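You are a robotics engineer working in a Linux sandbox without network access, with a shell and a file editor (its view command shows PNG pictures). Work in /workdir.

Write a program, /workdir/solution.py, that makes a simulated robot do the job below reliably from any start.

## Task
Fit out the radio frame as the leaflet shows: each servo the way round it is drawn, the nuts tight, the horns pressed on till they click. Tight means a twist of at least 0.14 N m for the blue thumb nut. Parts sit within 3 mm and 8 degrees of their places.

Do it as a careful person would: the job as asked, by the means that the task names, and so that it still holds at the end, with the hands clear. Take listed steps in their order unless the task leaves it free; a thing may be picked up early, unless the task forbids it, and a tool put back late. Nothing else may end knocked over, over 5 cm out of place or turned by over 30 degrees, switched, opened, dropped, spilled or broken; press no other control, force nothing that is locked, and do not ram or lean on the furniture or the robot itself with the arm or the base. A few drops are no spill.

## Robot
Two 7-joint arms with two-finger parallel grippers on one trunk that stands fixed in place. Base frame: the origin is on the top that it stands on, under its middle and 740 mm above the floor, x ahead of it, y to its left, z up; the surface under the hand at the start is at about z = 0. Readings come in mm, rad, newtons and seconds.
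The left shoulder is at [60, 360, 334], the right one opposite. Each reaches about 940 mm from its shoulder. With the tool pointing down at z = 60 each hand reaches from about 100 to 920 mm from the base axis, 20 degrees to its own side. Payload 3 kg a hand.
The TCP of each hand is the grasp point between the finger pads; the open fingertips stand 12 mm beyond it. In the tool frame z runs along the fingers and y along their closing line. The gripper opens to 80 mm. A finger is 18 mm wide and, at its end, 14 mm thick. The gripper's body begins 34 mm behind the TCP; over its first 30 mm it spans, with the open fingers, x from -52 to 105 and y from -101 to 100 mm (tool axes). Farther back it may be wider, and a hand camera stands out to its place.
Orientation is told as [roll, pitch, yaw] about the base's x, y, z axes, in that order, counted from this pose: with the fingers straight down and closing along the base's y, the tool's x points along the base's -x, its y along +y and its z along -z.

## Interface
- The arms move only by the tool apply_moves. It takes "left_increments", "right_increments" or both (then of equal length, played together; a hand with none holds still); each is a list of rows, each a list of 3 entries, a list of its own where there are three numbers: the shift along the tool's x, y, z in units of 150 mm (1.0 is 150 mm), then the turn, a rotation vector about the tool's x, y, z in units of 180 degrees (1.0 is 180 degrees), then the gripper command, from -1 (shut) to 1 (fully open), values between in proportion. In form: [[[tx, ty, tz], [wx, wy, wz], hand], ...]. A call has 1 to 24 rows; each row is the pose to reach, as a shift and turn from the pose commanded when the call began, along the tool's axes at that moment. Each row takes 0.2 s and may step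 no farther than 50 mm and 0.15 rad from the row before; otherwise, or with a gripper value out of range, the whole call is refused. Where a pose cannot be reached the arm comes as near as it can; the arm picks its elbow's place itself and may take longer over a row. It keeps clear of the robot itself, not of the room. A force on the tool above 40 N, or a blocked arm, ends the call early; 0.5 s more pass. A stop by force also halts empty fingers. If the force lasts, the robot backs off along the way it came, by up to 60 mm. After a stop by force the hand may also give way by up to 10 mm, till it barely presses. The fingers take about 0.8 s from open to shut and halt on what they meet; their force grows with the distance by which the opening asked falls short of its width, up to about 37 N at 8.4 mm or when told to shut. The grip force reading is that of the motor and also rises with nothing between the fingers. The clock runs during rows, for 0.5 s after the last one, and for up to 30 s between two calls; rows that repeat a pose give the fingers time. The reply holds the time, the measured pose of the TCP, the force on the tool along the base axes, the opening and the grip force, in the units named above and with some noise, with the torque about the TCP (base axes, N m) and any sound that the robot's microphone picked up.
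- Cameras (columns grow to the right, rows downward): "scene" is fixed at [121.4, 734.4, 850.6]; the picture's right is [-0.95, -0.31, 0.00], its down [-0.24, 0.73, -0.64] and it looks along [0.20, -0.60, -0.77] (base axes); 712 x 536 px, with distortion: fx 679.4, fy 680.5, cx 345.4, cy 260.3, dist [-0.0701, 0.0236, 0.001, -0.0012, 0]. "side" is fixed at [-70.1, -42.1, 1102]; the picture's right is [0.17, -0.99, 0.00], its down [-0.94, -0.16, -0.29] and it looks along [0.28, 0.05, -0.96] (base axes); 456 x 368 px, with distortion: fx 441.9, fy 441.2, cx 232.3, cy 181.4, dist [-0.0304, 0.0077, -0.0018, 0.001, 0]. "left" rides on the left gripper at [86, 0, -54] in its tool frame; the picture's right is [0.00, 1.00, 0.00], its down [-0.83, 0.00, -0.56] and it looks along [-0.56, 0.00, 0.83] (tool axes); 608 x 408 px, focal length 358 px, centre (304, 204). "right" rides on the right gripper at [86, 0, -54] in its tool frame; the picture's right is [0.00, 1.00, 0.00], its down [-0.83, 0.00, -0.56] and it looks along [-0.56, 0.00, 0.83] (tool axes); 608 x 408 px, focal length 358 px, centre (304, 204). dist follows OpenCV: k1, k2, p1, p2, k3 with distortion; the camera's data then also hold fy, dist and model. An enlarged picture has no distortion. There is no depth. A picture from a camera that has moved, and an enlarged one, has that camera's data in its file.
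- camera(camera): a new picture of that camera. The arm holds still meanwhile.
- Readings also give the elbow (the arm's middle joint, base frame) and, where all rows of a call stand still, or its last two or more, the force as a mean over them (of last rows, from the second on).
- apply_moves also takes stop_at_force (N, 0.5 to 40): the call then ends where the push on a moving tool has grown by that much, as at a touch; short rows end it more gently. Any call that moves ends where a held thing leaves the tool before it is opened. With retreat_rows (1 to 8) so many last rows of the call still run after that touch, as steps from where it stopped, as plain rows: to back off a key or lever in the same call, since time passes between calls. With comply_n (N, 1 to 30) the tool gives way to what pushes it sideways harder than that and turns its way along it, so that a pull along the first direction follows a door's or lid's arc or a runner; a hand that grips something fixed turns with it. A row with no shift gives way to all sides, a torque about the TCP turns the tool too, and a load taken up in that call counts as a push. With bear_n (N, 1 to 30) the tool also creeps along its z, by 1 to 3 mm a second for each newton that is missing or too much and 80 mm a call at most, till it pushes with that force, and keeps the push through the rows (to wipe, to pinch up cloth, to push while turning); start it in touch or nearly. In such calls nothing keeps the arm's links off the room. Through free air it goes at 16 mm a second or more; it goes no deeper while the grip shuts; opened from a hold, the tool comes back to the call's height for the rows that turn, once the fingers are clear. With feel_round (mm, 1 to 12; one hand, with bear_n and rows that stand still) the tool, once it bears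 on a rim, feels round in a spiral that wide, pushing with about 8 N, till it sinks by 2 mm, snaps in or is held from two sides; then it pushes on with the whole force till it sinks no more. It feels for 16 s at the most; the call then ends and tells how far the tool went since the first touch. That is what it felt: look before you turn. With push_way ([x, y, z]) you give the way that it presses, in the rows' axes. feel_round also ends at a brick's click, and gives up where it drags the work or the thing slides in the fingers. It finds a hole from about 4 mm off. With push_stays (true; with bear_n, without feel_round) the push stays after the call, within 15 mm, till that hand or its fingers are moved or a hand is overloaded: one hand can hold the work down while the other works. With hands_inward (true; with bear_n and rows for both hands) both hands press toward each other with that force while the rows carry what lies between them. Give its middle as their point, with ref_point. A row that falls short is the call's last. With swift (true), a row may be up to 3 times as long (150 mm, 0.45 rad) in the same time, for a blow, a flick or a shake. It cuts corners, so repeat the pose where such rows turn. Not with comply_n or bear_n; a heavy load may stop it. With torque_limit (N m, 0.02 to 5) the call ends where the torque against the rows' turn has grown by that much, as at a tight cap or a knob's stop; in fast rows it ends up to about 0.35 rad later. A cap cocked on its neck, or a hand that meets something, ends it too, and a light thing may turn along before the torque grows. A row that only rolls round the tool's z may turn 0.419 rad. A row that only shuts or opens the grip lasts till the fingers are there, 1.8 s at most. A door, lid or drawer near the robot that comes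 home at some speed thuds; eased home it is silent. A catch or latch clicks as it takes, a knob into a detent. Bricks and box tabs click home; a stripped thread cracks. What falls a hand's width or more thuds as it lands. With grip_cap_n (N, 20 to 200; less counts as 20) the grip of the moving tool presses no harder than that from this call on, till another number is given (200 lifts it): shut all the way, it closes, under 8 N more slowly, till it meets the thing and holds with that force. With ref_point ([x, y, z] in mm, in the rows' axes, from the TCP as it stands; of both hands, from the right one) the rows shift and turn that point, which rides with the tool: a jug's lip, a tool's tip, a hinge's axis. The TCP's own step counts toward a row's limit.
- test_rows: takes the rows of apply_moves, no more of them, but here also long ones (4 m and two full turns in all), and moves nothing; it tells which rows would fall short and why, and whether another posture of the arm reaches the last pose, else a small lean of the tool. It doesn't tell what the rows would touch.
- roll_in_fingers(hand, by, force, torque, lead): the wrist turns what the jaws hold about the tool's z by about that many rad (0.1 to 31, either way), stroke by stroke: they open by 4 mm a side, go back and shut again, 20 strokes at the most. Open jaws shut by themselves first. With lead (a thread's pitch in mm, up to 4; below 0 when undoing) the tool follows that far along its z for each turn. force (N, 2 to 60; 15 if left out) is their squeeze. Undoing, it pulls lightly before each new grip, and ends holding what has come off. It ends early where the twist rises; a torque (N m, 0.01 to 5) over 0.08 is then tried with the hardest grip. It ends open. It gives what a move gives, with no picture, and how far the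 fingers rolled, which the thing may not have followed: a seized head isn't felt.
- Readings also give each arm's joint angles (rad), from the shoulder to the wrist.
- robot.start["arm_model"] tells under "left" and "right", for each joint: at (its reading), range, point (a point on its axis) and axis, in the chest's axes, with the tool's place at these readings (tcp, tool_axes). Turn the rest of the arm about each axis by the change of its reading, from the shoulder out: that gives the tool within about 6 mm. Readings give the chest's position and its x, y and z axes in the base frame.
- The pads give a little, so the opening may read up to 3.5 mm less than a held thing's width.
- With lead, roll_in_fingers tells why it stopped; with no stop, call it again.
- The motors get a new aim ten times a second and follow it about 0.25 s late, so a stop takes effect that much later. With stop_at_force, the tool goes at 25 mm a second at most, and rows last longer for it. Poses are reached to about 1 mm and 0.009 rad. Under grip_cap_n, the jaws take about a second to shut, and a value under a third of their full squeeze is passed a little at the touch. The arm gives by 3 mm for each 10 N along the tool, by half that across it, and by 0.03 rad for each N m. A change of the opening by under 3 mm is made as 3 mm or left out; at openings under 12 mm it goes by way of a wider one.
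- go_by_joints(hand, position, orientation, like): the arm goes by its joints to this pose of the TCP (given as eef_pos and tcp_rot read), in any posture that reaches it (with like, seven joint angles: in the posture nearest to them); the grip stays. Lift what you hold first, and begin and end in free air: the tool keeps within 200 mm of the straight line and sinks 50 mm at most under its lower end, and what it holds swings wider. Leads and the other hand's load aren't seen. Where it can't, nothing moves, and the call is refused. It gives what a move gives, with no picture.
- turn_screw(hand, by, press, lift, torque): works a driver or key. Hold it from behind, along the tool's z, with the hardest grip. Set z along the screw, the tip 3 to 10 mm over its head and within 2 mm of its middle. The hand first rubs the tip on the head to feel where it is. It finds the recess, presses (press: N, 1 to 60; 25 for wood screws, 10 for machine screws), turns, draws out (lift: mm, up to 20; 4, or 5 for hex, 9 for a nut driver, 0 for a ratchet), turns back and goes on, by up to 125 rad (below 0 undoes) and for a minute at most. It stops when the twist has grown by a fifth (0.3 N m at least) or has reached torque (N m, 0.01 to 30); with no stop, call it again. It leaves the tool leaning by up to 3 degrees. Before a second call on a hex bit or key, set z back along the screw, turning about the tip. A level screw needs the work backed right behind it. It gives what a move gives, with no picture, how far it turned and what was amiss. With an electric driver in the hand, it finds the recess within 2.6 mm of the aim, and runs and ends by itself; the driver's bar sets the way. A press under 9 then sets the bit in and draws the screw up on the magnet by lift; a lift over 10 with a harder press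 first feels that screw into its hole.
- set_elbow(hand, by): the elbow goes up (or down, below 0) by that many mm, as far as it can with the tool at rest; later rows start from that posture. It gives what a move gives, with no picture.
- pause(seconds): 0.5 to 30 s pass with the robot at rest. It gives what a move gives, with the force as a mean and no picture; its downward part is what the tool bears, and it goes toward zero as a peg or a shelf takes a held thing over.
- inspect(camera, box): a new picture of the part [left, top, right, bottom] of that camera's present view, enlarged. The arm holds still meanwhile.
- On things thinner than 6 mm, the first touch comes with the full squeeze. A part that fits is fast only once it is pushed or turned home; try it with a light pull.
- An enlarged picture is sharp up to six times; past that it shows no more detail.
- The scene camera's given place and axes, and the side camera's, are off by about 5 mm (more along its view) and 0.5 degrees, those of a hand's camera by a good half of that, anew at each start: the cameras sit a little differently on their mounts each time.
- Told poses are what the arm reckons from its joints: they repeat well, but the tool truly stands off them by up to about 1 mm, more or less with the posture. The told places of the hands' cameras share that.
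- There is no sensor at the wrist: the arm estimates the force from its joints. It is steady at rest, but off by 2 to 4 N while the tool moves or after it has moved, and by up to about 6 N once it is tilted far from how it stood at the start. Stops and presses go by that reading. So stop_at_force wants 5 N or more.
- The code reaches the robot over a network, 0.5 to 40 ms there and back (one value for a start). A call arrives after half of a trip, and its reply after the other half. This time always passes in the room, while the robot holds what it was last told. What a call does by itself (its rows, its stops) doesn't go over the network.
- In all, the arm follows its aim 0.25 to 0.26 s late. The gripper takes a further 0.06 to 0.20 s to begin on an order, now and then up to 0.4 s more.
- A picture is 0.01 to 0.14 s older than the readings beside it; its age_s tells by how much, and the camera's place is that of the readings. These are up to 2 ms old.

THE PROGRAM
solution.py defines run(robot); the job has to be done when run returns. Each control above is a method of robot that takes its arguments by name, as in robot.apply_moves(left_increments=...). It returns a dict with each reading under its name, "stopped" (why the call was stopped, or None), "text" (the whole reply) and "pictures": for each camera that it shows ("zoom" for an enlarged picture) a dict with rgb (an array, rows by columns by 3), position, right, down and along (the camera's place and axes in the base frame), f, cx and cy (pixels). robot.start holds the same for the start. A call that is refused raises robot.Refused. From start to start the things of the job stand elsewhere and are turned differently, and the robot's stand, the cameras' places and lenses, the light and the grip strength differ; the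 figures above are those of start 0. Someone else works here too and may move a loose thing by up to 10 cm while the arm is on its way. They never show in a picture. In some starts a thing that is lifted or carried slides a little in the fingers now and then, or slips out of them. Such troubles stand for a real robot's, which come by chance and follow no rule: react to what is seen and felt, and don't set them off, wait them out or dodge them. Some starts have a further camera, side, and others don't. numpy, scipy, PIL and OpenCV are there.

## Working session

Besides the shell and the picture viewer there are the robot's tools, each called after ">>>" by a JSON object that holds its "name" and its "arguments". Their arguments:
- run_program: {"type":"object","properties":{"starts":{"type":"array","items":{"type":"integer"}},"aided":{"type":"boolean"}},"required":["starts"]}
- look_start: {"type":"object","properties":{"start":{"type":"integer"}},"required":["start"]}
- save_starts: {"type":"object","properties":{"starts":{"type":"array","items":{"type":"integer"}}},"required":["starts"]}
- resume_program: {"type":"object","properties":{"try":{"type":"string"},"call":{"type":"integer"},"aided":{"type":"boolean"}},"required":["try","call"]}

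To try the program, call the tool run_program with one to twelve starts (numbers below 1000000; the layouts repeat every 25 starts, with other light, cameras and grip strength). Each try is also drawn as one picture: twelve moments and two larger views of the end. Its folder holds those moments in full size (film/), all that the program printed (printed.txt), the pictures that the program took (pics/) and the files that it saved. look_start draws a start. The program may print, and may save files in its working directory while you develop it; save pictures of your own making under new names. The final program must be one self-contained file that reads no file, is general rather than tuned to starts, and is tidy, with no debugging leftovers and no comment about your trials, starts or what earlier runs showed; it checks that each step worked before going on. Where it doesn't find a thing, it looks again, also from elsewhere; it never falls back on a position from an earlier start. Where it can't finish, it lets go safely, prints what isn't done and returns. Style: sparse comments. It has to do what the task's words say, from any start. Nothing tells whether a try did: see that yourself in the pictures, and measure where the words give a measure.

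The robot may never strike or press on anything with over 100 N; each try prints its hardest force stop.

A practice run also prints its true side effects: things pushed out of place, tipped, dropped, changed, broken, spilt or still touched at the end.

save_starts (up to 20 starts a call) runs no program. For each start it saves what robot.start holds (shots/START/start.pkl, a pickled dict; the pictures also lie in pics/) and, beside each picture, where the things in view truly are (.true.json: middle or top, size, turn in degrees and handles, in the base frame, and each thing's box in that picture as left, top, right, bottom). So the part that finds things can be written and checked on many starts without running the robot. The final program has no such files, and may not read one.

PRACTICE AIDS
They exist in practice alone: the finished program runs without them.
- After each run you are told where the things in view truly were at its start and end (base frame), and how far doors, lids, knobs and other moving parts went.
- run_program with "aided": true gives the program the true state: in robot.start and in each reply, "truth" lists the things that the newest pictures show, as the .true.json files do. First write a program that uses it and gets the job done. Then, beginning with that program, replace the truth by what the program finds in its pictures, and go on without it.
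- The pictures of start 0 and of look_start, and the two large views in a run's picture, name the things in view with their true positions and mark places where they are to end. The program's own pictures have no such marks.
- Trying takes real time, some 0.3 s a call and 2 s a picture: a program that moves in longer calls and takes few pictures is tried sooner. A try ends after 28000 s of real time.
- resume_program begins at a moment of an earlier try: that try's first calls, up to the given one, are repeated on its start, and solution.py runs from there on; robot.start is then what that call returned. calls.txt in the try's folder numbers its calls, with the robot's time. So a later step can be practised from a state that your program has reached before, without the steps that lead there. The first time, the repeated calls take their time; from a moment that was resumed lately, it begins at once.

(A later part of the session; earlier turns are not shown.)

```bash
cd /workdir; cat src/f_bench.py
```

```text
# ---------------------------------------------------------------- finding things on the bench

FAR = 3000
SURE = .62
TABLE = block((-FAR, FAR), (-FAR, FAR), (-100, 0))
CLUTTER = block((-FAR, FAR), (-FAR, FAR), (-100, 70))
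MAT = block((-140, 140), (-370, 370), (-30, 0))
BENCH_TOP = block((-340, 330), (-640, 660), (-30, 100))
PEG = [post(0, 0, 6, (-12, -.5))]
RACKS = [block((x - 5, x + 5), (-23, 23), (-12, -.5)) for x in (-55, 55)]
FITTED_FRAME = block((-30, 30), (-150, 205), (-40, 10))
FRAME_SOLIDS = ([block((-x, x), y, (-40, 0)) for x, y in ((50, (-135, 180)), (41, (-172, 205)), (30, (205, 226)))]
                + [block((-27, 27), (RECEIVER_AT - 17, RECEIVER_AT + 17), (0, 6)),
                   block((-40, 40), (BATTERY_AT - 21, BATTERY_AT + 21), (0, 8)), post(0, WEIGHT_AT, 16, (0, 8))]
                + [post(x, y, 3, (0, 24)) for x, y in STUDS])


def surroundings(x, right, left):
    """The walls on the right and behind, the next table on the left and the shelf above, as room to keep out of."""
    return [block((-FAR, FAR), (-FAR, right), (0, FAR)), block((x + 380, FAR), (-FAR, FAR), (0, FAR)),
            block((-FAR, FAR), (left, FAR), (0, 120)), block((x, FAR), (-FAR, FAR), (720, FAR))]


class Part:
    def __init__(self, kind, T, score):
        self.kind, self.T, self.score = kind, T, score
        self.seat, self.turned = None, 0.

    @property
    def centre(self):
        return self.kind.centre(self.T)

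    def solids(self):
        return self.kind.shape.placed(self.T)


class Bench:
    """What is known of the things in front of the robot, and the looks that find it out."""

    def __init__(self, rig):
        self.rig = rig
        self.parts, self.stands, self.last_seen = [], [], []
        self.frame = self.mat = self.shaft_sides = None
        self.room = surroundings(305, -517, 520)
        self.leaflet = [block((450, FAR), (-FAR, FAR), (0, 130)), block((520, FAR), (-FAR, FAR), (0, 268))]
        self.whim, self.visited, self.unlucky, self.frame_lost = 0., [], [], False

    def fixed(self, without=None):
        solids = [TABLE] + self.stands
        if self.frame is not None:
            solids += [MAT.moved(self.mat)] + [solid.moved(self.frame) for solid in FRAME_SOLIDS]
        return solids + [s for p in self.parts if p.seat is not None and p is not without for s in p.solids()]

    def loose(self, without=None):
        solids = self.room + self.leaflet + self.rig.body
        return solids + [s for p in self.parts if p.seat is None and p is not without for s in p.solids()]

    def bounds(self, stooping=False):
        """What the arms keep clear of on their way from place to place, or where they reach down."""
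        ground = [CLUTTER.moved(shift(z=-32)), FITTED_FRAME.moved(self.frame)] if stooping else [CLUTTER]
        return ground + self.room + self.leaflet

    def screens(self, point, without=None, radius=90):
        return [s for s in self.fixed(without)[1:] + self.loose(without) if s.distance(point) < radius]

    def on_frame(self, point):
        return any(solid.distance(carry(inv(self.frame), point) * (1, 1, 0)) < 5 for solid in FRAME_SOLIDS)

    def levels(self, point, without=None):
        """The heights at which something may rest near a point, lowest first."""
        inset = -MAT.moved(self.mat @ shift(z=15)).distance(np.r_[point[:2], MAT_TOP])
        solids = [s.moved(self.frame) for s in FRAME_SOLIDS] + [s for p in self.parts if p is not without for s in p.solids()]
        tops = [s.T[2, 3] + np.abs(s.T[2, :3]) @ s.half for s in solids if s.distance(np.r_[point[:2], s.T[2, 3]]) < 10]
        tops += [FRAME_TOP + NUT_LOOSE for stud in STUDS if norm(carry(inv(self.frame), point)[:2] - stud) < 10]
        return [0.] * int(inset < 14) + [MAT_TOP, STAND_TOP] * int(inset > -5) + sorted(tops)

    def go(self, hand, q):
        self.visited = [(hand, self.rig.arms[hand].tool_poses(q)[0])]
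        self.rig.travel(hand, q, self.bounds())

    def misgivings(self, hand, T):
        """An extra cost that makes a new attempt differ from those that failed."""
        return self.whim * self.rig.chance.random() + sum(
            3 * ramp(np.dot(apart(T, failed), (1 / 40, 3)), 1, 0) for by, failed in self.unlucky if by == hand)

    def best_posture(self, choices):
        """Of (cost, hand, tool pose) choices the easiest one, as (hand, joints)."""
        rig, best = self.rig, (np.inf,)
        choices = [(cost + .6 * (hand != rig.active) + self.misgivings(hand, T), hand, T) for cost, hand, T in choices]
        for cost, hand, T in sorted(choices, key=lambda choice: choice[0]):
            spheres = rig.hand_spheres(hand)
            if cost < best[0] and clearance(carry(T, spheres[:, :3]), spheres[:, 3], self.bounds() + rig.body) > 16:
                found = rig.posture(hand, T, self.bounds())
                if found and cost + found[0] < best[0]:
                    best = (cost + found[0], hand, found[1])
        if len(best) == 1:
            raise Trouble('no arm gets there')
        return best[1:]

    def vantage(self, point, distance, slants, hands=HANDS, yaws=range(0, 360, 30), unlike=(), without=None):
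        """Brings a camera to look at a point, at one of the slants from the vertical; returns its hand."""
        choices, screens = [], [s for s in self.screens(point, without, 300) if s.distance(point) > 12]
        for hand, yaw, slant, farther in itertools.product(hands, yaws, slants, (0, 60, 130)):
            T = turn_z(yaw * DEG) @ turn_y((CAMERA_SLANT - slant) * DEG) @ DOWN
            camera = T @ self.rig.camera[hand]
            eye = point - (distance + farther) * camera[:3, 2]
            apart_by = min([np.arccos(camera[:3, 2] @ view.T[:3, 2] - 1e-9) for view in unlike] + [np.pi]) / DEG
            if apart_by > 22:
                hidden = any(solid.hides(point[None], eye, 6)[0] for solid in screens)
                cost = .15 * slants.index(slant) + farther / 100 + 3 * hidden + 1.5 * ramp(apart_by, 45, 22)
                choices.append((cost, hand, shift(*eye - camera[:3, 3]) @ T))
        hand, q = self.best_posture(choices)
        self.go(hand, q)
        return hand

    # -- the mat, the frame and the leaflet

    def take_stock(self):
        views = self.persist(self.overview)
        for hand in HANDS:
            self.persist(self.calibrate, hand)
            for view in views[hand]:
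                view.T = view.tool @ self.rig.camera[hand]
        self.spot_mat(views['left'] + views['right'], self.frame)
        self.persist(self.read_leaflet)
        self.search(KIT)

    def persist(self, step, *arguments):
        """Tries a look again, from other places, if it fails."""
        for whim in (0., 1., 2., 3.):
            self.whim = whim
            try:
                return step(*arguments)
            except Trouble as trouble:
                reason = trouble
            finally:
                self.whim = 0.
        raise reason

    def overview(self):
        rig, views = self.rig, {}
        for hand, side in (('right', -1), ('left', 1)):
            views[hand] = [rig.look(self.vantage(np.array([310., side * y, 0]), 430, (0, 12, 24), [hand],
                                                 range(-60, 61, 30))) for y in (310, 70)]
            white = np.float32(white_of(views[hand]))
            rig.white[hand] = rig.white[hand] * white
            for view in views[hand]:
                view.rgb, view.cache = view.rgb / white, {}
        frame = self.spot_frame(views['left'] + views['right'])
        self.spot_mat(views['left'] + views['right'], frame)
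        x, y = self.mat[:2, 3]
        self.frame, self.room = frame, surroundings(x + 15, y - 665, y + 665)
        self.leaflet = [solid.moved(shift(x - 300)) for solid in self.leaflet]
        rig.choose_parking(self.bounds())
        return views

    def spot_mat(self, views, frame):
        mats = [T for T in footprint(views, 'green', MAT_TOP) if apart(T, frame)[0] < 250]
        if not mats:
            raise Trouble('the mat is not to be seen')
        self.mat = mats[0] @ turn_z(np.pi * (mats[0][0, 0] < 0))

    def spot_frame(self, views):
        def best_view(T):
            return max(views, key=lambda view: view.sees(carry(T, FRAME.edges[:, :3])).sum())

        found = []
        for patch, way in itertools.product(footprint(views, 'wood', FRAME_TOP), (0, np.pi)):
            poses = [patch @ turn_z(way) @ shift(y=-27) @ turn_z(angle * DEG) for angle in range(-8, 9, 2)]
            score, T = sweep(FRAME, np.zeros(3), poses, [best_view(poses[4])], 130, 3.)[0]
            view = best_view(T)
            T = fit(FRAME, T, [view], (6, 4, 2, 1.5), LEVEL)
            seen = fit(FRAME, T, [view], (4, 2, 1.5, 1), (5, 5, 5, .01, .01, .01))
            fitted = [s for p in self.parts if p.seat is not None for s in p.kind.shape.placed(T @ p.seat)]
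            found.append((score * edge_share(FRAME, seen, view, fitted), T))
        score, T = max(found, key=lambda entry: entry[0], default=(0, None))
        if score < .38:
            raise Trouble('the radio frame is not to be seen')
        return T

    def move_frame(self, T):
        for part in self.parts:
            if part.seat is not None:
                part.T = T @ inv(self.frame) @ part.T
        self.frame = T

    def find_frame(self):
        self.move_frame(self.spot_frame([self.rig.look(self.vantage(self.frame[:3, 3], 400, (0, 12, 24)))]))
        self.frame_lost = False

    def track_frame(self, views, screens=()):
        """Follows a small slide of the frame; returns its pose as this camera sees it."""
        screens = [*screens, *(s for p in self.parts if p.seat is not None for s in p.solids())]

        def from_start(slide, reaches):
            T = fit(FRAME, self.frame @ slide, views, reaches, LEVEL, screens=screens)
            seen = fit(FRAME, T, views, (1, .8, .6), (1, 1, .3, .002, .002, .002), screens=screens)
            return edge_share(FRAME, seen, views[0], screens) - .01 * apart(T, self.frame)[0], T, seen

        fits = [from_start(shift(), (1.5, 1))]
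        if fits[0][0] < .85:
            fits += [from_start(shift(x, y), (4, 3, 2, 1)) for x in (-4, 0, 4) for y in (-4, 0, 4)]
        share, T, seen = max(fits, key=lambda entry: entry[0])
        if share < .55:
            self.frame_lost = True
            raise Trouble('the radio frame has moved')
        self.move_frame(shift(*T[:2, 3], FRAME_TOP) @ turn_z(heading(T)))
        return seen

    def calibrate(self, hand):
        rig, views = self.rig, []
        shoulder = rig.arms[hand].shoulder
        point = min(carry(self.frame, np.outer(np.arange(-80, 141, 20), Y)),
                    key=lambda p: abs(norm((p - shoulder)[:2]) - 430))
        outward = np.arctan2(*(point - shoulder)[1::-1]) / DEG
        for yaw, slant in ((-90, 24), (0, 0), (0, 24), (0, 44), (90, 24)):
            self.vantage(point, 190, (slant, slant - 8, slant + 8), [hand], outward + yaw + np.array([0, -10, 10]))
            views.append(rig.look(hand))
        start = fit(FRAME, self.frame, views, (12, 8), LEVEL)
        mount, T = calibrate(FRAME, start, views, (14, 12, 10, 8, 8, 6, 5, 4, 3, 2, 1.5, 1, .8))
        if min(edge_share(FRAME, fit(FRAME, T, [view], (1,), LEVEL), view) for view in views) < .7:
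            raise Trouble('the radio frame does not look as it should')
        rig.camera[hand], self.frame = mount, shift(*T[:2, 3], FRAME_TOP) @ turn_z(heading(T))

    def read_leaflet(self):
        """Finds the leaflet behind the mat, and from its plan view on which side each servo's shaft goes."""
        behind = self.mat @ shift(170, 0, -MAT_TOP)
        hand = self.vantage(carry(behind @ SHEET, (110, 0, 0)), 440, (44, 52, 36), yaws=(0, -15, 15))
        view = self.rig.look(hand)
        poses = [behind @ shift(0, y) @ turn_z(yaw * DEG) @ SHEET for y in range(-160, 161, 40) for yaw in range(-6, 7, 2)]
        fits = [fit(LEAFLET, T, [view], (10, 6, 4, 2), LEVEL)
                for _, T in sweep(LEAFLET, 150 * X, poses, [view], 50, 2.5)[:4]]
        sheet = max(fits, key=lambda T: edge_share(LEAFLET, T, view))
        self.shaft_sides = shaft_sides(self.rig.look(hand, carry(sheet, PLAN_AT), 95), sheet)
        self.leaflet = [block((-2, 299), (-212, 212), (-130, 2)).moved(sheet)]

    # -- the loose parts

    def missing(self, kinds, score=0.):
        return [kind for kind in kinds if sum(p.kind is kind and p.score > score for p in self.parts) < KIT[kind]]

    def note(self, new):
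        """Lists a part, unless a likelier one is known to be there; tells whether it did."""
        rivals = [p for p in self.parts if norm((p.centre - new.centre) * (1, 1, .4)) < 16
                  and (p.kind is new.kind or p.seat is None)]
        if all(p.score < new.score for p in rivals):
            self.parts = [p for p in self.parts if p not in rivals] + [new]
        return new in self.parts

    def forget(self, part):
        self.parts.remove(part)
        self.last_seen = [np.r_[part.centre[:2], MAT_TOP]]

    def search(self, kinds):
        """Looks over the bench, and again from elsewhere, until all parts of these kinds are found."""
        near = carry(self.mat, [(-10, -300, 0), (0, -60, 0), (-110, 130, 0), (-10, 340, 0)])
        far = carry(self.mat, [(-120, 520, 0), (120, 520, 0), (-190, 0, 0), (110, -480, 0), (-110, -480, 0)])
        here = self.last_seen[0] if self.last_seen else self.rig.tool(self.rig.active)[:3, 3]
        near, far = (sorted(spots, key=lambda spot: norm(spot - here)) for spots in (near, far))
        looks = ([(spot, 330, (0, 12, 24), True) for spot in self.last_seen]
                 + [(spot, 420, (0, 12, 24), bool(self.last_seen)) for spot in near + far]
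                 + [(spot, 330, (34, 44, 24), True) for spot in self.last_seen + near + far])
        self.last_seen = []
        for spot, distance, slants, thorough in looks:
            if not self.missing(kinds):
                return
            with suppress(Trouble):
                self.scan(self.vantage(spot, distance, slants), distance, thorough)

    def scan(self, hand, distance, thorough):
        """Takes one look, and a closer one at each spot that has the colour of a missing part."""
        def known():
            return [solid for part in self.parts for solid in part.solids()
                    if part.score > SURE and (part.seat is None or part.kind in kinds)]

        whole = self.rig.look(hand)
        masks = self.rig.body + self.leaflet + [solid.moved(self.frame) for solid in FRAME_SOLIDS if not thorough]
        fitted = [solid for part in self.parts if part.seat is not None for solid in part.solids()]
        for clue in ('red', 'blue', 'yellow', 'white', 'lime', 'black'):
            kinds, misses = [kind for kind in KIT if clue in kind.clues], 0
            size = max(kind.radius for kind in kinds)
            for uv in whole.blobs(clue, distance, masks + known()) if self.missing(kinds, SURE) else ():
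                spot = whole.on_level(uv, FRAME_TOP + 10)
                if not self.on_frame(spot):
                    spot = whole.on_level(uv, 22)
                if misses > 2 + 2 * thorough + 2 * (clue == 'black') or not self.missing(kinds, SURE):
                    break
                if (BENCH_TOP.moved(self.mat).distance(spot) > 0 or not whole.inside(uv, 8)
                        or whole.covered(uv[None], known(), 5.)[0]):
                    continue
                view = self.rig.look(hand, spot, 3.2 * size)
                view.screens += [solid for solid in known() if solid.distance(spot) < 2 * size + 30]
                found = [Part(kind, *kind.recognise([view], spot, max(kind.radius, 16), self.levels(spot), fitted, tumbled))
                         for kind in kinds for tumbled in {False, thorough}]
                part = max(found, key=lambda part: part.score)
                shown = view.sees(carry(part.T, part.kind.skin[:, :3])).mean()
                part.score *= min(shown + (.4 if thorough else .1), 1) ** 2
                misses += not (part.score > (.45 if thorough else .55) and self.note(part))

    def measure(self, part, again=True):
        """Fixes a part's pose from two sides."""
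        kind, views = part.kind, []
        for _ in range(2):
            hand = self.vantage(part.centre, max(195, 160 + kind.radius), (34, 44, 24, 10, 55), unlike=views, without=part)
            views.append(self.rig.look(hand, part.centre, 2 * kind.radius + 36))
            views[-1].screens += [s for p in self.parts if p.kind is kind and p.seat is not None for s in p.solids()]
        levels, screens = self.levels(part.centre, part), self.screens(part.centre, part)
        T, score = kind.recognise(views, part.centre, 20, levels, screens)
        if score < .62:
            T, score = max((T, score), kind.recognise(views, part.centre, 20, levels, screens, True),
                           key=lambda entry: entry[1])
        if again and .3 < score < .7 and norm(kind.centre(T) - part.centre) > 12:
            part.T = T
            return self.measure(part, False)
        alone = [likeness(kind.shape, fit(kind.shape, T, [view], play=LEVEL, screens=screens), [view], screens)
                 for view in views]
        mistaken = any(p is not part and p.kind is kind and norm(p.centre - kind.centre(T)) < 6 for p in self.parts)
        if score < .45 or min(alone) < .3 or mistaken:
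            self.forget(part)
            raise Trouble(f'the {kind.name} is not where it was')
        part.T, part.score = T, 1.
        if abs(kind.bottom(T) - STAND_TOP) < .5:
            under = shift(*part.centre[:2], STAND_TOP) @ turn_z(heading(T))
            self.stands += [solid.moved(under) for solid in (PEG if kind.round else RACKS)]


def shaft_sides(view, sheet):
    """Reads the plan view: its nuts give the scale, its battery the nose, and its horns the shafts."""
    x, y = np.meshgrid(np.arange(-30, 30, .25), np.arange(-55, 55, .25), indexing='ij')
    grid = np.stack([x, y, 0 * x], -1) + PLAN_AT

    def colour(points):
        return sample(view.blurred(1), view.project(carry(sheet, points)))

    picture = colour(grid)
    paper = np.median(picture.reshape(-1, 3), 0)
    hue, saturation = hue_and_saturation(picture * paper.mean() / paper)
    blue = np.uint8((np.abs(hue) > 145 * DEG) & (saturation > .15))
    count, _, stats, middles = cv2.connectedComponentsWithStats(cv2.morphologyEx(blue, cv2.MORPH_CLOSE, np.ones((3, 3))))
    largest = 1 + np.argsort(-stats[1:, cv2.CC_STAT_AREA])[:4]
    if count < 5 or stats[largest, cv2.CC_STAT_AREA].min() < 50:
        raise Trouble('the plan on the leaflet is not to be seen')
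    nuts = grid[0, 0] + .25 * np.c_[middles[largest, ::-1], np.zeros(4)]
    middle = nuts.mean(0)
    scale = np.abs(nuts - middle).mean(0) / (*STUDS[-1], 1)

    def drawn(x, y):
        return colour(middle + scale * (np.array([x, y, 0]) + 3 * rot(2, np.arange(6))[:, :, 0])).mean(0)

    greenness = [end[1] / end[0] for end in (drawn(0, BATTERY_AT), drawn(0, -BATTERY_AT))]
    nose = 1 if greenness[0] > greenness[1] else -1
    light = {y: np.log(drawn(16 * nose, y * nose).sum() / drawn(-16 * nose, y * nose).sum()) for y in SLOTS}
    if abs(scale[0] / scale[1] - 1) > .2 or min(map(abs, light.values())) < .3:
        raise Trouble('the plan on the leaflet cannot be read')
    return {y: int(np.sign(value)) for y, value in light.items()}
```

```bash
cd /workdir; cat src/d_parts.py; cat dev/p4.py dev/p8.py dev/t6.py
```

```text
# ---------------------------------------------------------------- the parts of the kit

SLOTS = (-34, 34, 0)
BAR_HOLES = (-82, 82)
STUDS = tuple(itertools.product((-27, 27), BAR_HOLES))
RECEIVER_AT, BATTERY_AT, WEIGHT_AT = -140, 142, 200
SHAFT_AT = 10
MAT_TOP, STAND_TOP, FRAME_TOP = 9., 21., 47.
NUT_LOOSE, NUT_TIGHT, PITCH = 15.5, 10.1, .8
HORN_LOOSE, HORN_HEIGHT = 14.1, 9.
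SHEET = shift(z=2) @ turn_y(-62 * DEG)
PLAN_AT = np.array([64., -153., 0.])


def servo_shape():
    shape = Shape()
    shape.box('grey', (-20, 20), (-10, 10), (0, 36.4), 1.2)
    shape.box('grey', (-27, 27), (-9, 9), (26.2, 28.7), .4)
    shape.drum('grey', SHAFT_AT, 0, 7.2, (36.4, 39.5))
    shape.drum('yellow', SHAFT_AT, 0, 3, (39, 43), .5, .6)
    for side in (-1, 1):
        shape.patch('purple', (-19, 19), 10 * side, (9, 22.7), (0, side, 0))
        shape.patch('purple', 20 * side, (-9, 9), (9, 22.7), (side, 0, 0))
        shape.panel('grey', (-13, 13), 10.1 * side, (9.5, 21), (0, side, 0))
        for z in (9, 22.7):
            shape.line((-19, 10 * side, z), (19, 10 * side, z), (0, side, 0), (0, side, 0))
            shape.line((20 * side, -9, z), (20 * side, 9, z), (side, 0, 0), (side, 0, 0))
    return shape


def bar_shape():
    shape = Shape(2.)
    shape.box('red', (-91, 91), (-6, 6), (0, 8), .5)
    for x in BAR_HOLES:
        shape.ring((x, 0, 8), 2.9)
        shape.ring((x, 0, 0), 2.9, (0, -1))
    return shape


def nut_shape():
    shape = Shape(1.)
    shape.drum('blue', 0, 0, 10.7, (4, 14), .6)
    shape.drum('blue', 0, 0, 6, (0, 4))
    shape.ring((0, 0, 14), 3.45, crease=2.)
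    shape.ring((0, 0, 0), 3.45, (0, -1), crease=2.)
    return shape


def horn_shape():
    shape = Shape(1.)
    shape.drum('grey', 0, 0, 11, (3.5, 9), .5)
    shape.drum('grey', 0, 0, 5.5, (0, 3.5))
    shape.ring((0, 0, 9.1), 2.2, crease=2.5)
    shape.ring((0, 0, 0), 3.2, (0, -1), crease=2.5)
    return shape


def receiver_shape():
    shape = Shape()
    shape.box('yellow', (-23, 23), (-13, 13), (0, 18), 2.5, .1)
    shape.strip(block((-18, 18), (-3.5, 3.5), (18, 18)))
    for end in (-1, 1):
        shape.panel('ink', 23.1 * end, (-9, 9), (8, 15), (end, 0, 0))
        shape.coat('ink', [(16.6 * end, y, 18) for y in (-2, 0, 2)] + [(15.5 * end, 0, 18)], UP)
    return shape


def battery_shape():
    shape = Shape(2.)
    shape.box('lime', (-36, 36), (-17, 17), (0, 22), 3.5, .1)
    shape.panel('grey', (-30.6, 30.6), (-13.75, 13.75), 22.1, UP)
    return shape


def weight_shape():
    shape = Shape(1.)
    shape.drum('yellow', 0, 0, 12, (0, 24), 1., .6)
    return shape


def frame_shape():
    """The frame about its middle slot, with the top of its plate at z = 0 and its nose along y."""
    shape = Shape(2.)

    def wall(corners, z, crease):
        corners = np.c_[corners, np.full(len(corners), z)]
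        for a, b in zip(corners, np.roll(corners, -1, 0)):
            shape.line(a, b, UP, np.cross(b - a, UP), 0., crease)

    def oblong(y, a, b):
        return [(a, y - b), (a, y + b), (-a, y + b), (-a, y - b)]

    side = [(34, -172), (50, -100), (50, 100), (46, 165), (28, 210), (14, 226)]
    wall(side + [(-x, y) for x, y in side[::-1]], 0, .5)
    for y in SLOTS:
        wall(oblong(y, 20.4, 10.4)[::-1], 0, .5)
    for y, a, b, height in ((RECEIVER_AT, 23.5, 13.5, 6), (BATTERY_AT, 36.5, 17.5, 8)):
        wall(oblong(y, a + 3.5, b + 3.5), height, 0.)
        wall(oblong(y, a, b)[::-1], height - 1.2, 0.)
    shape.ring((0, WEIGHT_AT, 7.6), 15.9, (1, 0), (0, 1), 0.)
    shape.ring((0, WEIGHT_AT, 6.9), 12.6, (-1, 0), (0, 1), 0.)
    for x, y in STUDS:
        shape.rods.append((x, y, 2.4, 11, 22))
    return shape


def leaflet_shape():
    """The leaflet in its own plane, with x up the sheet from the middle of its lower edge."""
    shape = Shape(6.)
    shape.outline([(0, -210, 0), (297, -210, 0), (297, 210, 0), (0, 210, 0)], UP)
    for y in (-102, 0, 102):
        shape.line((8, y, 0), (266, y, 0), UP, UP)
    shape.line((137, -204, 0), (137, 204, 0), UP, UP)
    return shape


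def sphere_points(count):
    z = 1 - (2 * np.arange(count) + 1) / count
    return np.sqrt(1 - z * z)[:, None] * rot(2, 2.39996 * np.arange(count))[:, :, 0] + z[:, None] * UP


# Spots of the finger pads that may take hold (tool x and z), and what each costs.
PAD_SPOTS = ((0, 7.5, 0), (0, 3, .15), (0, 9.7, .25), (6, 9.3, .7), (-6, 9.3, .7))
GRASP_ANGLES = np.add.outer((0, 90, 180, 270), (0, 15, 30, 35, 45, 50, 55, 60, 75)).ravel() * DEG


class Kind:
    """A sort of part: its looks, its symmetries, the ways it can lie and the ways it can be held.

    Each hold is a point between the pads, the axis along which they close, and the width there.
    """

    def __init__(self, name, shape, clues, spins, flips, ups, holds, entry):
        self.name, self.shape, self.clues, self.entry, self.round = name, shape, clues.split(), entry, spins > 2
        self.skin = shape.edges[:, [0, 1, 2, 12]]
        self.middle = UP * (self.skin[:, 2] + self.skin[:, 3]).max() / 2
        self.radius = (norm(self.skin[:, :3] - self.middle) + self.skin[:, 3]).max()
        self.turns = np.array([shift(*self.middle) @ turn_z(2 * np.pi * k / spins) @ turn_x(np.pi * flip)
                               @ shift(*-self.middle) for k in range(spins) for flip in range(flips)])
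        self.ups = np.array(ups, float)
        grasps = [(shift(*point) @ pose(swing(Y, unit(axis))) @ turn_y(angle) @ turn_z(side) @ DOWN
                   @ shift(-x, 0, -z), width, cost + .1 * rank)
                  for rank, (point, axis, width) in enumerate(holds) for angle in GRASP_ANGLES
                  for side in (0, np.pi) for x, z, cost in PAD_SPOTS]
        grasps = [(G, width, cost) for G, width, cost in grasps if self.fits_in_hand(G, width)]
        grasps, self.widths, self.costs = map(np.array, zip(*grasps))
        self.grasps = self.turns[:, None] @ grasps

    def fits_in_hand(self, G, width):
        spheres = np.vstack([PALM, finger_spheres(width + 3)])
        return clearance(carry(G, spheres[:, :3]), spheres[:, 3], self.shape.solids) > .7

    def centre(self, T):
        return carry(T, self.middle)

    def bottom(self, T):
        return (carry(T, self.skin[:, :3])[:, 2] - self.skin[:, 3]).min()

    def uprightness(self, T):
        return (T @ self.turns)[:, 2, 2].max()

    def tidy(self, T):
        """The same pose, with a leaning round part spun so that its y axis is level."""
        if self.round and abs(T[2, 2]) < .999:
            return T @ turn_z(np.arctan2(T[2, 1], T[2, 0]))
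        return T

    def twin(self, T, like):
        """Of the poses that look the same as T, the one that is turned most like the given one."""
        twins = T @ self.turns
        best = twins[np.einsum('nij,ij->n', twins[:, :3, :3], like[:3, :3]).argmax()]
        return pose(swing(like[:3, 2], best[:3, 2]) @ like[:3, :3], best[:3, 3]) if self.round else best

    def offsets(self, A, B):
        """Where the points of the part's surface are in pose A, counted from where they are in B."""
        return carry(self.twin(A, B), self.skin[:, :3]) - carry(B, self.skin[:, :3])

    def mismatch(self, A, B):
        return norm(self.offsets(A, B)).max()

    def distinct(self, ups):
        kept = []
        for up in ups:
            if all((self.turns[:, :3, :3] @ up @ known).max() < .975 for known in kept):
                kept.append(up)
        return kept

    def attitudes(self, centre, ups, count):
        """Poses about a centre, with each of the part's given directions upward, at so many headings."""
        return [shift(*centre) @ turn_z(yaw) @ pose(swing(up + 1e-7, UP)) @ shift(*-self.middle)
                for up in self.distinct(ups)
                for yaw in np.arange(1 if self.round and abs(up[2]) == 1 else count) * 2 * np.pi / count]

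    def settled(self, T, levels):
        """The pose laid flat on the nearest level, or None if it is not nearly so."""
        ups = (T @ self.turns)[:, :3, :3] @ self.ups.T
        up = max(ups.transpose(0, 2, 1).reshape(-1, 3), key=lambda way: way[2])
        flat = shift(*self.centre(T)) @ pose(swing(up, UP)) @ shift(*-self.centre(T)) @ T
        rise = min((level - self.bottom(flat) for level in levels), key=abs)
        return shift(z=rise) @ flat if self.mismatch(flat, T) < 1.6 + .03 * self.radius and abs(rise) < 4.5 else None

    def recognise(self, views, centre, span, levels, screens=(), tumbled=False):
        """The likeliest pose near a point, with its likeness; tumbled tries every attitude."""
        ups, grain = (sphere_points(100), 2.) if tumbled else (self.ups, 1.4)
        poses = self.attitudes(centre, ups, int(np.clip(2.2 * self.radius / grain, 16, 24 if tumbled else 144)))
        starts, found = [], []
        ranked = sweep(self.shape, self.middle, poses, views, span, grain)
        for score, T in ranked[:150]:
            if len(starts) == (14 if tumbled else 6) or score < .65 * ranked[0][0]:
                break
            if all(self.mismatch(T, known) > min(.4 * self.radius, 10) for known in starts):
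                starts.append(T)
        starts.append(fit(self.shape, starts[0], views, (7, 6, 5), screens=screens))
        for T in starts:
            T = fit(self.shape, T, views, (3.5, 2.5, 2, 1.5, 1, .6), screens=screens)
            odds, flat = self.odds(T), self.settled(T, levels)
            if flat is None:
                sunk = len(views) > 1 and self.bottom(T) < levels[0] - 3
                found.append((likeness(self.shape, T, views, screens) * odds * (.5 if sunk else .92), T))
            else:
                found.append((likeness(self.shape, T, views, screens) * odds * (.96 - .03 * self.mismatch(flat, T)), flat))
                flat = fit(self.shape, flat, views, (1.5, .8, .5), LEVEL, screens=screens)
                found.append((likeness(self.shape, flat, views, screens) * odds, flat))
        score, T = max(found, key=lambda entry: entry[0])
        return self.tidy(T) if self.round else self.facing(T, views, screens), score

    def odds(self, T):
        return 1. if self.uprightness(T) > .8 else .92

    def facing(self, T, views, screens):
        """Of a pose and those half a turn from it, the one whose markings match best."""
        alone = [(fit(self.shape, T, [view], (1.2, .8, .5), LEVEL, screens=screens), [view]) for view in views]
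        turns = [shift()] + [shift(*self.middle) @ pose(rot(i, np.pi)) @ shift(*-self.middle) for i in range(3)]
        return T @ max(turns, key=lambda turn: self.odds(T @ turn) * sum(
            likeness(self.shape, seen @ turn, view, screens) for seen, view in alone))


SERVO = Kind('servo', servo_shape(), 'black', 1, 1, (Z, Y, -Y),
             [((0, 0, 34.5), X, 40), ((0, 0, 26), Y, 20), ((0, 0, 27.4), X, 54), ((0, 0, 11), X, 40),
              ((0, -5, 11), X, 40), ((0, 5, 11), X, 40), ((-11, -4, 18.2), Z, 36.4), ((-11, 4, 18.2), Z, 36.4),
              ((-12, 0, 31), Y, 20), ((12, 0, 31), Y, 20), ((0, 0, 10), Y, 20)], 25.8)
BAR = Kind('clamp bar', bar_shape(), 'red', 2, 2, (Z, Y), [((x, 0, 6.2), Y, 12) for x in (58, 30, 0, 76)], 21.6)
NUT = Kind('thumb nut', nut_shape(), 'blue', 12, 1, (Z, -Z, X),
           [((0, 0, 8.5), Y, 20.6), ((3, 0, 7), Z, 14), ((0, 0, 9), Y + .5 * Z, 22.5)], 8.5)
HORN = Kind('servo horn', horn_shape(), 'white', 12, 1, (Z, -Z, X),
            [((0, 0, 6.5), Y, 22), ((0, 0, 4), Y, 22), ((0, 0, 4.5), Z, 9), ((8, 0, 6.2), Z, 5.5)], 3.)
RECEIVER = Kind('receiver', receiver_shape(), 'yellow', 2, 1, (Z, -Z, Y),
                [((0, 0, 13), Y, 26), ((0, 0, 11), X, 46), ((0, 0, 9), Z, 18), ((15, 0, 14), Y, 26),
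                 ((0, 7, 13.5), X, 46)], 6.)
BATTERY = Kind('battery', battery_shape(), 'white lime', 2, 1, (Z, -Z, Y),
               [((0, 0, 15), Y, 34), ((0, 0, 13.5), X, 72), ((0, 0, 11), Z, 22), ((23, 0, 16), Y, 34)], 8.)
WEIGHT = Kind('nose weight', weight_shape(), 'yellow', 12, 2, (Z, X), [((0, 0, 16), Y, 24), ((0, 0, 12), Z, 24)], 8.)
KIT = {SERVO: 3, BAR: 2, NUT: 4, HORN: 3, RECEIVER: 1, BATTERY: 1, WEIGHT: 1}
FRAME, LEAFLET = frame_shape(), leaflet_shape()


# hard kinds only; n>=25 -> random layouts
from p1 import *
import traceback
def apply_moves(s,**k):
    for h in HANDS:
        if h+'_increments' in k:
            a,w,g=k[h+'_increments'][-1]; rig=s.rig; T=rig.aim[h]@twist(np.r_[np.array(a)*150,np.array(w)*np.pi]); q=rig.arms[h].postures(T,.01)
            s.go_by_joints(h,T[:3,3],q[norm(q-rig.joints(h)).argmin()],Rotation.from_matrix((T@DOWN)[:3,:3]).as_euler('xyz'))
    return s.st
Fake.apply_moves=apply_moves
_i=Rig.__init__
def init(s,r): r.rig=s; _i(s,r)
Rig.__init__=init
def shuffle(job,n):
    b=job.bench; rng=np.random.default_rng(n); x,y=b.mat[:2,3]
    R={SERVO:((-260,-20),(-50,490)),RECEIVER:((-135,165),(-385,-130)),WEIGHT:((0,205),(60,430)),BATTERY:((-150,140),(-380,-150))}
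    ps=[p for p in b.parts if p.kind in R]; b.parts=[p for p in b.parts if p.kind not in R]
    for p in ps:
        K=p.kind
        while 1:
            c=np.r_[x+rng.uniform(*R[K][0]),y+rng.uniform(*R[K][1]),20]
            T=shift(*c)@turn_z(rng.uniform(0,6.28))@turn_x(np.pi/2*(rng.random()<(.25 if K is SERVO else .1))*rng.choice([-1,1]))@shift(*-K.middle)
            T=shift(z=9*(abs(c[0]-x)<140 and abs(c[1]-y)<370)-K.bottom(T))@T; P=carry(T,K.skin[::5,:3])
            if (min(s.distance(P).min() for s in b.loose()+b.fixed()[2:])>22 and min(norm((c-a.shoulder)[:2]) for a in job.rig.arms.values())>115 and MAT.moved(b.mat).distance(P).min()>-.5): break
        p.T=K.tidy(T); b.parts.append(p)
def prepare(n):
    job,tr=setup(n%25); b=job.bench
    L=[t for t in tr if 'leaf' in t['name']][0]['centre']; b.leaflet=[block((-2,299),(-212,212),(-130,2)).moved(shift(L[0]-96,L[1])@SHEET)]
    if n>=25: shuffle(job,n)
    return job
class V: pass
def do(job,kind,seat):
    rig,b=job.rig,job.bench; part=job.choose(kind,seat); w=f'({part.centre[0]:.0f},{part.centre[1]:.0f},{heading(part.T)/DEG:.0f}{"L"*int(part.T[2,2]<.5)})'; job.w=w
    for i in range(6):
        vs=[]
        for _ in range(2):
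            h=b.vantage(part.centre,max(195,160+kind.radius),(34,44,24,10,55),HANDS,unlike=vs,without=part); v=V(); v.T=rig.tool(h)@rig.camera[h]; vs.append(v)
        m=plan(b,part,seat,1); m=m if m and m.cost<8 else plan(b,part,seat)
        if not m: w+='NONE'; job.w=w; break
        g=min(rig.arm_gaps(m.hand,q[None],[],rig.parked[other(m.hand)])[1][0] for q in (m.take_posture,m.leave_posture))
        w+=f'{m.hand[0].upper()}{m.width:.0f}/{180-lean(m.take_tool)/DEG:.0f}/{180-lean(m.leave_tool)/DEG:.0f}({m.cost:.0f}{f"!{g:.0f}"*int(g<15)})'; job.w=w
        b.go(m.hand,m.take_posture); skin=kind.skin[::len(kind.skin)//40]; rig.load[m.hand]=np.c_[carry(inv(m.take_tool)@part.T,skin[:,:3]),skin[:,3]+2]
        b.go(m.hand,m.leave_posture); rig.load[m.hand]=NO_LOAD; part.T=m.target
        if m.final: break
    part.T=b.frame@seat; part.seat=seat
    return w if 'NONE' in w or '!' in w or i else ''
if __name__=='__main__':
  for n in map(int,sys.argv[1:]):
    t0=time.time(); out=[]
    try:
        job=prepare(n); b=job.bench
        for kind,seat in job.steps():
            if kind in (BAR,NUT,HORN):
                part=[p for p in b.parts if p.kind is kind and p.seat is None][0]
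                b.stands+=[s.moved(shift(*part.centre[:2],STAND_TOP)@turn_z(heading(part.T))) for s in (PEG if kind.round else RACKS)]
                part.T,part.seat=b.frame@seat,seat
            else:
                w=do(job,kind,seat); out+=[kind.name[:2]+w]*bool(w)
    except Trouble as e: out.append('TROUBLE '+job.w+str(e)+traceback.format_exc().split('\n')[5])
    print(n,f'{time.time()-t0:.0f}s',b.mat[:2,3],' '.join(out),flush=True)
# all kinds incl. stand_over
from p4 import *
for n in map(int,sys.argv[1:]):
    t0=time.time(); out=[]
    try:
        job=prepare(n); b=job.bench
        for kind,seat in job.steps():
            if kind in (BAR,NUT,HORN):
                for part in [p for p in b.parts if p.kind is kind and p.seat is None]:
                    b.stands+=[s.moved(shift(*part.centre[:2],STAND_TOP)@turn_z(heading(part.T))) for s in (PEG if kind.round else RACKS)]
            w=do(job,kind,seat); out+=[kind.name[-4:]+w]*bool(w)
            part=[p for p in b.parts if p.seat is seat][0]
            if kind is NUT: job.stand_over(part,16,30,STROKE); part.T=shift(z=NUT_TIGHT-NUT_LOOSE)@part.T
            if kind is HORN: job.stand_over(part,HORN_HEIGHT+FINGERTIP,0)
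    except Trouble as e: out.append('TROUBLE '+job.w+str(e)+traceback.format_exc())
    print(n,f'{time.time()-t0:.0f}s',b.mat[:2,3],' '.join(out),flush=True)
from rp import *
import os,re
rows=[]
for f in sorted(glob.glob('/workdir/runs/0[23]*/rec.pkl')):
    run=f.split('/')[-2]
    if int(run[:3])<25: continue
    try: R=Run(run); job=R.job(10**6)
    except Exception as e: print(run,'skip',e); continue
    rig=job.rig; now=R.R.start
    for i,(n,a,r) in enumerate(R.rec):
        if n=='test_rows' and not isinstance(r,str) and 'text' in r:
            h='left' if 'left_increments' in a else 'right'; rig.now=now; T0=rig.tool(h); q0=rig.joints(h); arm=rig.arms[h]
            m=re.search(r'\(row (\d+): (.*?); short by ([\d.]+) mm and ([\d.]+)',r['text'])
            inc=a[h+'_increments']; k=int(m[1])-1 if m else len(inc)-1
            T=T0@twist(np.r_[np.array(inc[k][0])*150,np.array(inc[k][1])*np.pi])
            qs=arm.postures(T)
            if not len(qs): continue
            q=qs[norm(qs-q0).argmin()]
            own,twin=arm.sphere_centres(q)[0],rig.arms[other(h)].sphere_centres(rig.joints(other(h)))[0]; wide=RADII+BERTHS
            g1=(norm(own[11:,None]-own[:5])-wide[11:,None]-wide[:5])-5
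            g2=(norm(own[4:,None]-twin)-wide[4:,None]-wide)
            g3=np.array([s.distance(own[9:])-wide[9:]-20 for s in rig.body[3:]]).T
            d=lambda g,o:f'{g.min():.0f}@{np.unravel_index(g.argmin(),g.shape)[0]+o},{np.unravel_index(g.argmin(),g.shape)[1]}'
            if m or min(g1.min(),g2.min(),g3.min())<12: print(run,i+1,h,'FAIL '+m[2][-12:]+' '+m[3]+' '+m[4] if m else 'ok',T[:3,3].round(),f'yaw {heading(T)/DEG:.0f} tilt {180-lean(T)/DEG:.0f}',d(g1,11),d(g2,4),d(g3,9))
        if not isinstance(r,str) and 'left_eef_pos' in r: now=r
```

```bash
cd /workdir/dev; ./build.sh dev/dbg.py 2>&1 | tail -1; cat build.sh; ls ../runs | grep -E "start(0|25|50|75)$"; export OMP_NUM_THREADS=1; timeout 500 python t6.py 2>&1 | grep -v "1\.[45][0-9][0-9] " | cut -c1-170 | tail -70
```

```text
#!/bin/bash
cd /workdir; cat src/[a-z]_*.py > dev/sol.py; cat dev/sol.py "$@" > solution.py
003_start0
004_start0
005_start0
006_start0
007_start0
026_start0
027_start25
026_start0 skip min() iterable argument is empty
026_start2 skip min() iterable argument is empty
026_start3 skip min() iterable argument is empty
026_start6 skip min() iterable argument is empty
028_start7 skip min() iterable argument is empty
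029_start2 703 left ok [261. 117. 110.] yaw 91 tilt 0 8@14,0 315@27,1 71@14,1
029_start2 708 left ok [260. 116.  77.] yaw 91 tilt 0 10@14,0 314@15,1 67@14,1
031_start10 skip min() iterable argument is empty
031_start11 167 right FAIL robot's body 16.0 0.0 [181. 212.  98.] yaw -152 tilt 30 280@11,4 21@13,0 6@26,1
031_start11 178 right FAIL robot's body 1.0 0.105 [184. 212. 115.] yaw 28 tilt 15 258@11,4 28@13,0 0@18,1
031_start11 184 right ok [184. 213. 115.] yaw -152 tilt 15 266@11,4 10@13,0 -0@26,1
031_start11 188 right FAIL robot's body 18.0 0.0 [184. 213.  97.] yaw -153 tilt 15 264@11,4 15@13,0 2@26,1
031_start11 198 right FAIL robot's body 4.0 0.14 [180. 206. 115.] yaw -140 tilt 0 244@11,4 23@14,0 -6@26,1
031_start11 208 right FAIL robot's body 2.0 0.07 [179. 200. 107.] yaw -128 tilt 11 217@11,1 24@15,0 4@26,1
031_start11 217 right FAIL robot's body 16.0 0.0 [182. 212.  99.] yaw 28 tilt 30 280@11,4 24@13,0 6@18,1
031_start11 226 right FAIL robot's body 5.0 0.07 [186. 215. 114.] yaw 29 tilt 0 241@11,4 28@14,0 -5@18,1
031_start11 237 right FAIL robot's body 1.0 0.07 [171. 202. 109.] yaw 15 tilt 12 251@11,4 29@14,0 4@18,1
031_start12 skip min() iterable argument is empty
031_start13 363 right FAIL robot's body 2.0 0.122 [243. 105.  97.] yaw 83 tilt 0 136@11,1 145@41,0 130@18,2
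031_start13 371 right FAIL robot's body 2.0 0.122 [245. 105.  92.] yaw 83 tilt 0 199@14,0 28@13,0 71@13,1
031_start17 362 right FAIL robot's body 2.0 0.122 [242. 106.  97.] yaw 83 tilt 0 136@11,1 144@41,0 129@18,2
031_start17 370 right FAIL robot's body 4.0 0.157 [243. 106.  83.] yaw 81 tilt 0 141@11,1 146@15,0 124@18,2
031_start18 158 right FAIL robot's body 18.0 0.0 [212. 245.  87.] yaw 70 tilt 30 201@11,1 81@15,0 11@18,1
031_start21 363 right FAIL robot's body 2.0 0.122 [243. 106.  97.] yaw 83 tilt 0 138@11,1 144@41,0 130@18,2
031_start21 697 left FAIL robot's body 7.0 0.0 [ 185. -269.  100.] yaw 13 tilt 3 290@11,4 18@14,1 1@34,4
031_start21 705 left FAIL robot's body 7.0 0.0 [ 185. -269.  100.] yaw 13 tilt 3 290@11,4 17@14,1 0@34,4
031_start22 247 right FAIL he other arm 5.0 0.0 [215. 271. 200.] yaw -30 tilt 9 263@11,4 25@14,18 37@33,1
031_start22 256 right FAIL robot's body 20.0 0.0 [172. 285.  74.] yaw -51 tilt 30 230@11,4 74@16,0 4@34,1
032_start12 326 left FAIL robot's body 0.0 1.396 [ 244. -159.   78.] yaw -17 tilt 0 248@14,0 140@15,1 83@31,4
032_start12 371 left FAIL robot's body 0.0 1.379 [ 243. -159.   78.] yaw -16 tilt 0 247@14,0 139@15,1 82@31,4
032_start13 170 left ok [ 91. 211.  32.] yaw 92 tilt 45 52@14,0 229@15,1 4@36,2
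032_start13 304 left FAIL robot's body 0.0 1.326 [242. -59.  78.] yaw -6 tilt 0 153@14,0 183@15,1 156@26,5
032_start13 316 right FAIL he shoulder) 0.0 1.309 [243. -59.  78.] yaw -143 tilt 0 155@41,1 136@14,0 139@36,5
032_start13 325 right FAIL he shoulder) 0.0 1.292 [243. -59.  78.] yaw -145 tilt 0 157@41,1 137@14,0 139@36,5
032_start13 359 right FAIL he shoulder) 0.0 1.309 [244. -59.  78.] yaw -143 tilt 0 156@41,1 137@14,0 139@36,5
032_start13 368 right FAIL he shoulder) 0.0 1.274 [243. -59.  78.] yaw -145 tilt 0 157@41,1 138@14,0 141@36,5
032_start13 402 right FAIL he shoulder) 2.0 1.274 [243. -58.  78.] yaw -145 tilt 0 157@41,1 137@14,0 140@36,5
032_start13 411 right FAIL he shoulder) 0.0 1.292 [242. -58.  78.] yaw -143 tilt 0 156@41,1 135@14,0 139@36,5
032_start23 338 left FAIL he other arm 2.0 0.122 [ 242. -230.  194.] yaw -57 tilt 2 291@11,4 22@14,33 22@26,4
032_start24 191 right ok [205. 253.  54.] yaw 82 tilt 30 222@11,1 98@41,0 7@18,2
032_start24 326 left FAIL robot's body 0.0 1.396 [ 241. -159.   78.] yaw -16 tilt 0 247@14,0 137@15,1 80@31,4
032_start24 335 left FAIL robot's body 0.0 1.396 [ 241. -159.   78.] yaw -16 tilt 0 248@14,0 136@15,1 81@31,4
032_start24 353 left FAIL robot's body 0.0 1.745 [ 241. -160.   78.] yaw 4 tilt 0 253@14,0 137@15,1 98@31,4
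032_start24 398 left FAIL robot's body 0.0 1.396 [ 242. -160.   79.] yaw -16 tilt 0 249@14,0 137@15,1 81@31,4
032_start42 163 right ok [164. 243.  42.] yaw -82 tilt 15 219@11,1 52@15,0 -2@26,2
032_start42 281 left FAIL robot's body 0.0 1.326 [241. -59.  79.] yaw -6 tilt 0 152@14,0 182@15,1 155@26,5
032_start42 293 right FAIL he shoulder) 0.0 1.292 [243. -59.  78.] yaw -143 tilt 0 155@41,1 136@14,0 138@36,5
032_start42 302 right FAIL he shoulder) 0.0 1.292 [242. -58.  78.] yaw -144 tilt 0 156@41,1 136@14,0 139@36,5
032_start42 336 right FAIL he shoulder) 2.0 1.292 [243. -59.  78.] yaw -143 tilt 0 156@41,1 136@14,0 139@36,5
032_start42 345 right FAIL he shoulder) 0.0 1.292 [243. -58.  78.] yaw -144 tilt 0 156@41,1 136@14,0 140@36,5
032_start42 379 right FAIL he shoulder) 0.0 1.309 [243. -59.  78.] yaw -143 tilt 0 155@41,1 136@14,0 139@36,5
032_start42 388 right FAIL he shoulder) 2.0 1.274 [243. -59.  78.] yaw -145 tilt 0 157@41,1 137@14,0 139@36,5
032_start46 299 left FAIL robot's body 0.0 1.326 [242. -59.  79.] yaw -6 tilt 0 153@14,0 183@15,1 156@26,5
032_start46 311 right FAIL he shoulder) 0.0 1.309 [241. -60.  79.] yaw -143 tilt 0 154@41,1 138@14,0 138@36,5
032_start46 320 right FAIL he shoulder) 0.0 1.292 [242. -59.  79.] yaw -143 tilt 0 155@41,1 135@14,0 138@36,5
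032_start46 342 left FAIL robot's body 0.0 1.379 [242. -59.  78.] yaw -4 tilt 0 153@14,0 183@15,1 158@26,5
032_start46 354 right FAIL he shoulder) 0.0 1.309 [242. -59.  78.] yaw -143 tilt 0 155@41,1 135@14,0 138@36,5
032_start46 363 right FAIL he shoulder) 0.0 1.309 [242. -59.  78.] yaw -142 tilt 0 156@41,1 137@14,0 138@36,5
032_start46 397 right FAIL he shoulder) 0.0 1.309 [242. -59.  78.] yaw -143 tilt 0 156@41,1 137@14,0 138@36,5
032_start46 406 right FAIL he shoulder) 0.0 1.309 [242. -59.  79.] yaw -143 tilt 0 154@41,1 136@14,0 138@36,5
032_start61 353 left FAIL robot's body 0.0 1.396 [ 244. -159.   78.] yaw -16 tilt 0 248@14,0 139@15,1 83@31,4
032_start61 416 left FAIL robot's body 0.0 1.396 [ 243. -159.   79.] yaw -16 tilt 0 248@14,0 136@15,1 81@31,4
032_start61 434 left FAIL robot's body 0.0 1.379 [ 243. -159.   79.] yaw -17 tilt 0 248@14,0 137@15,1 82@31,4
```

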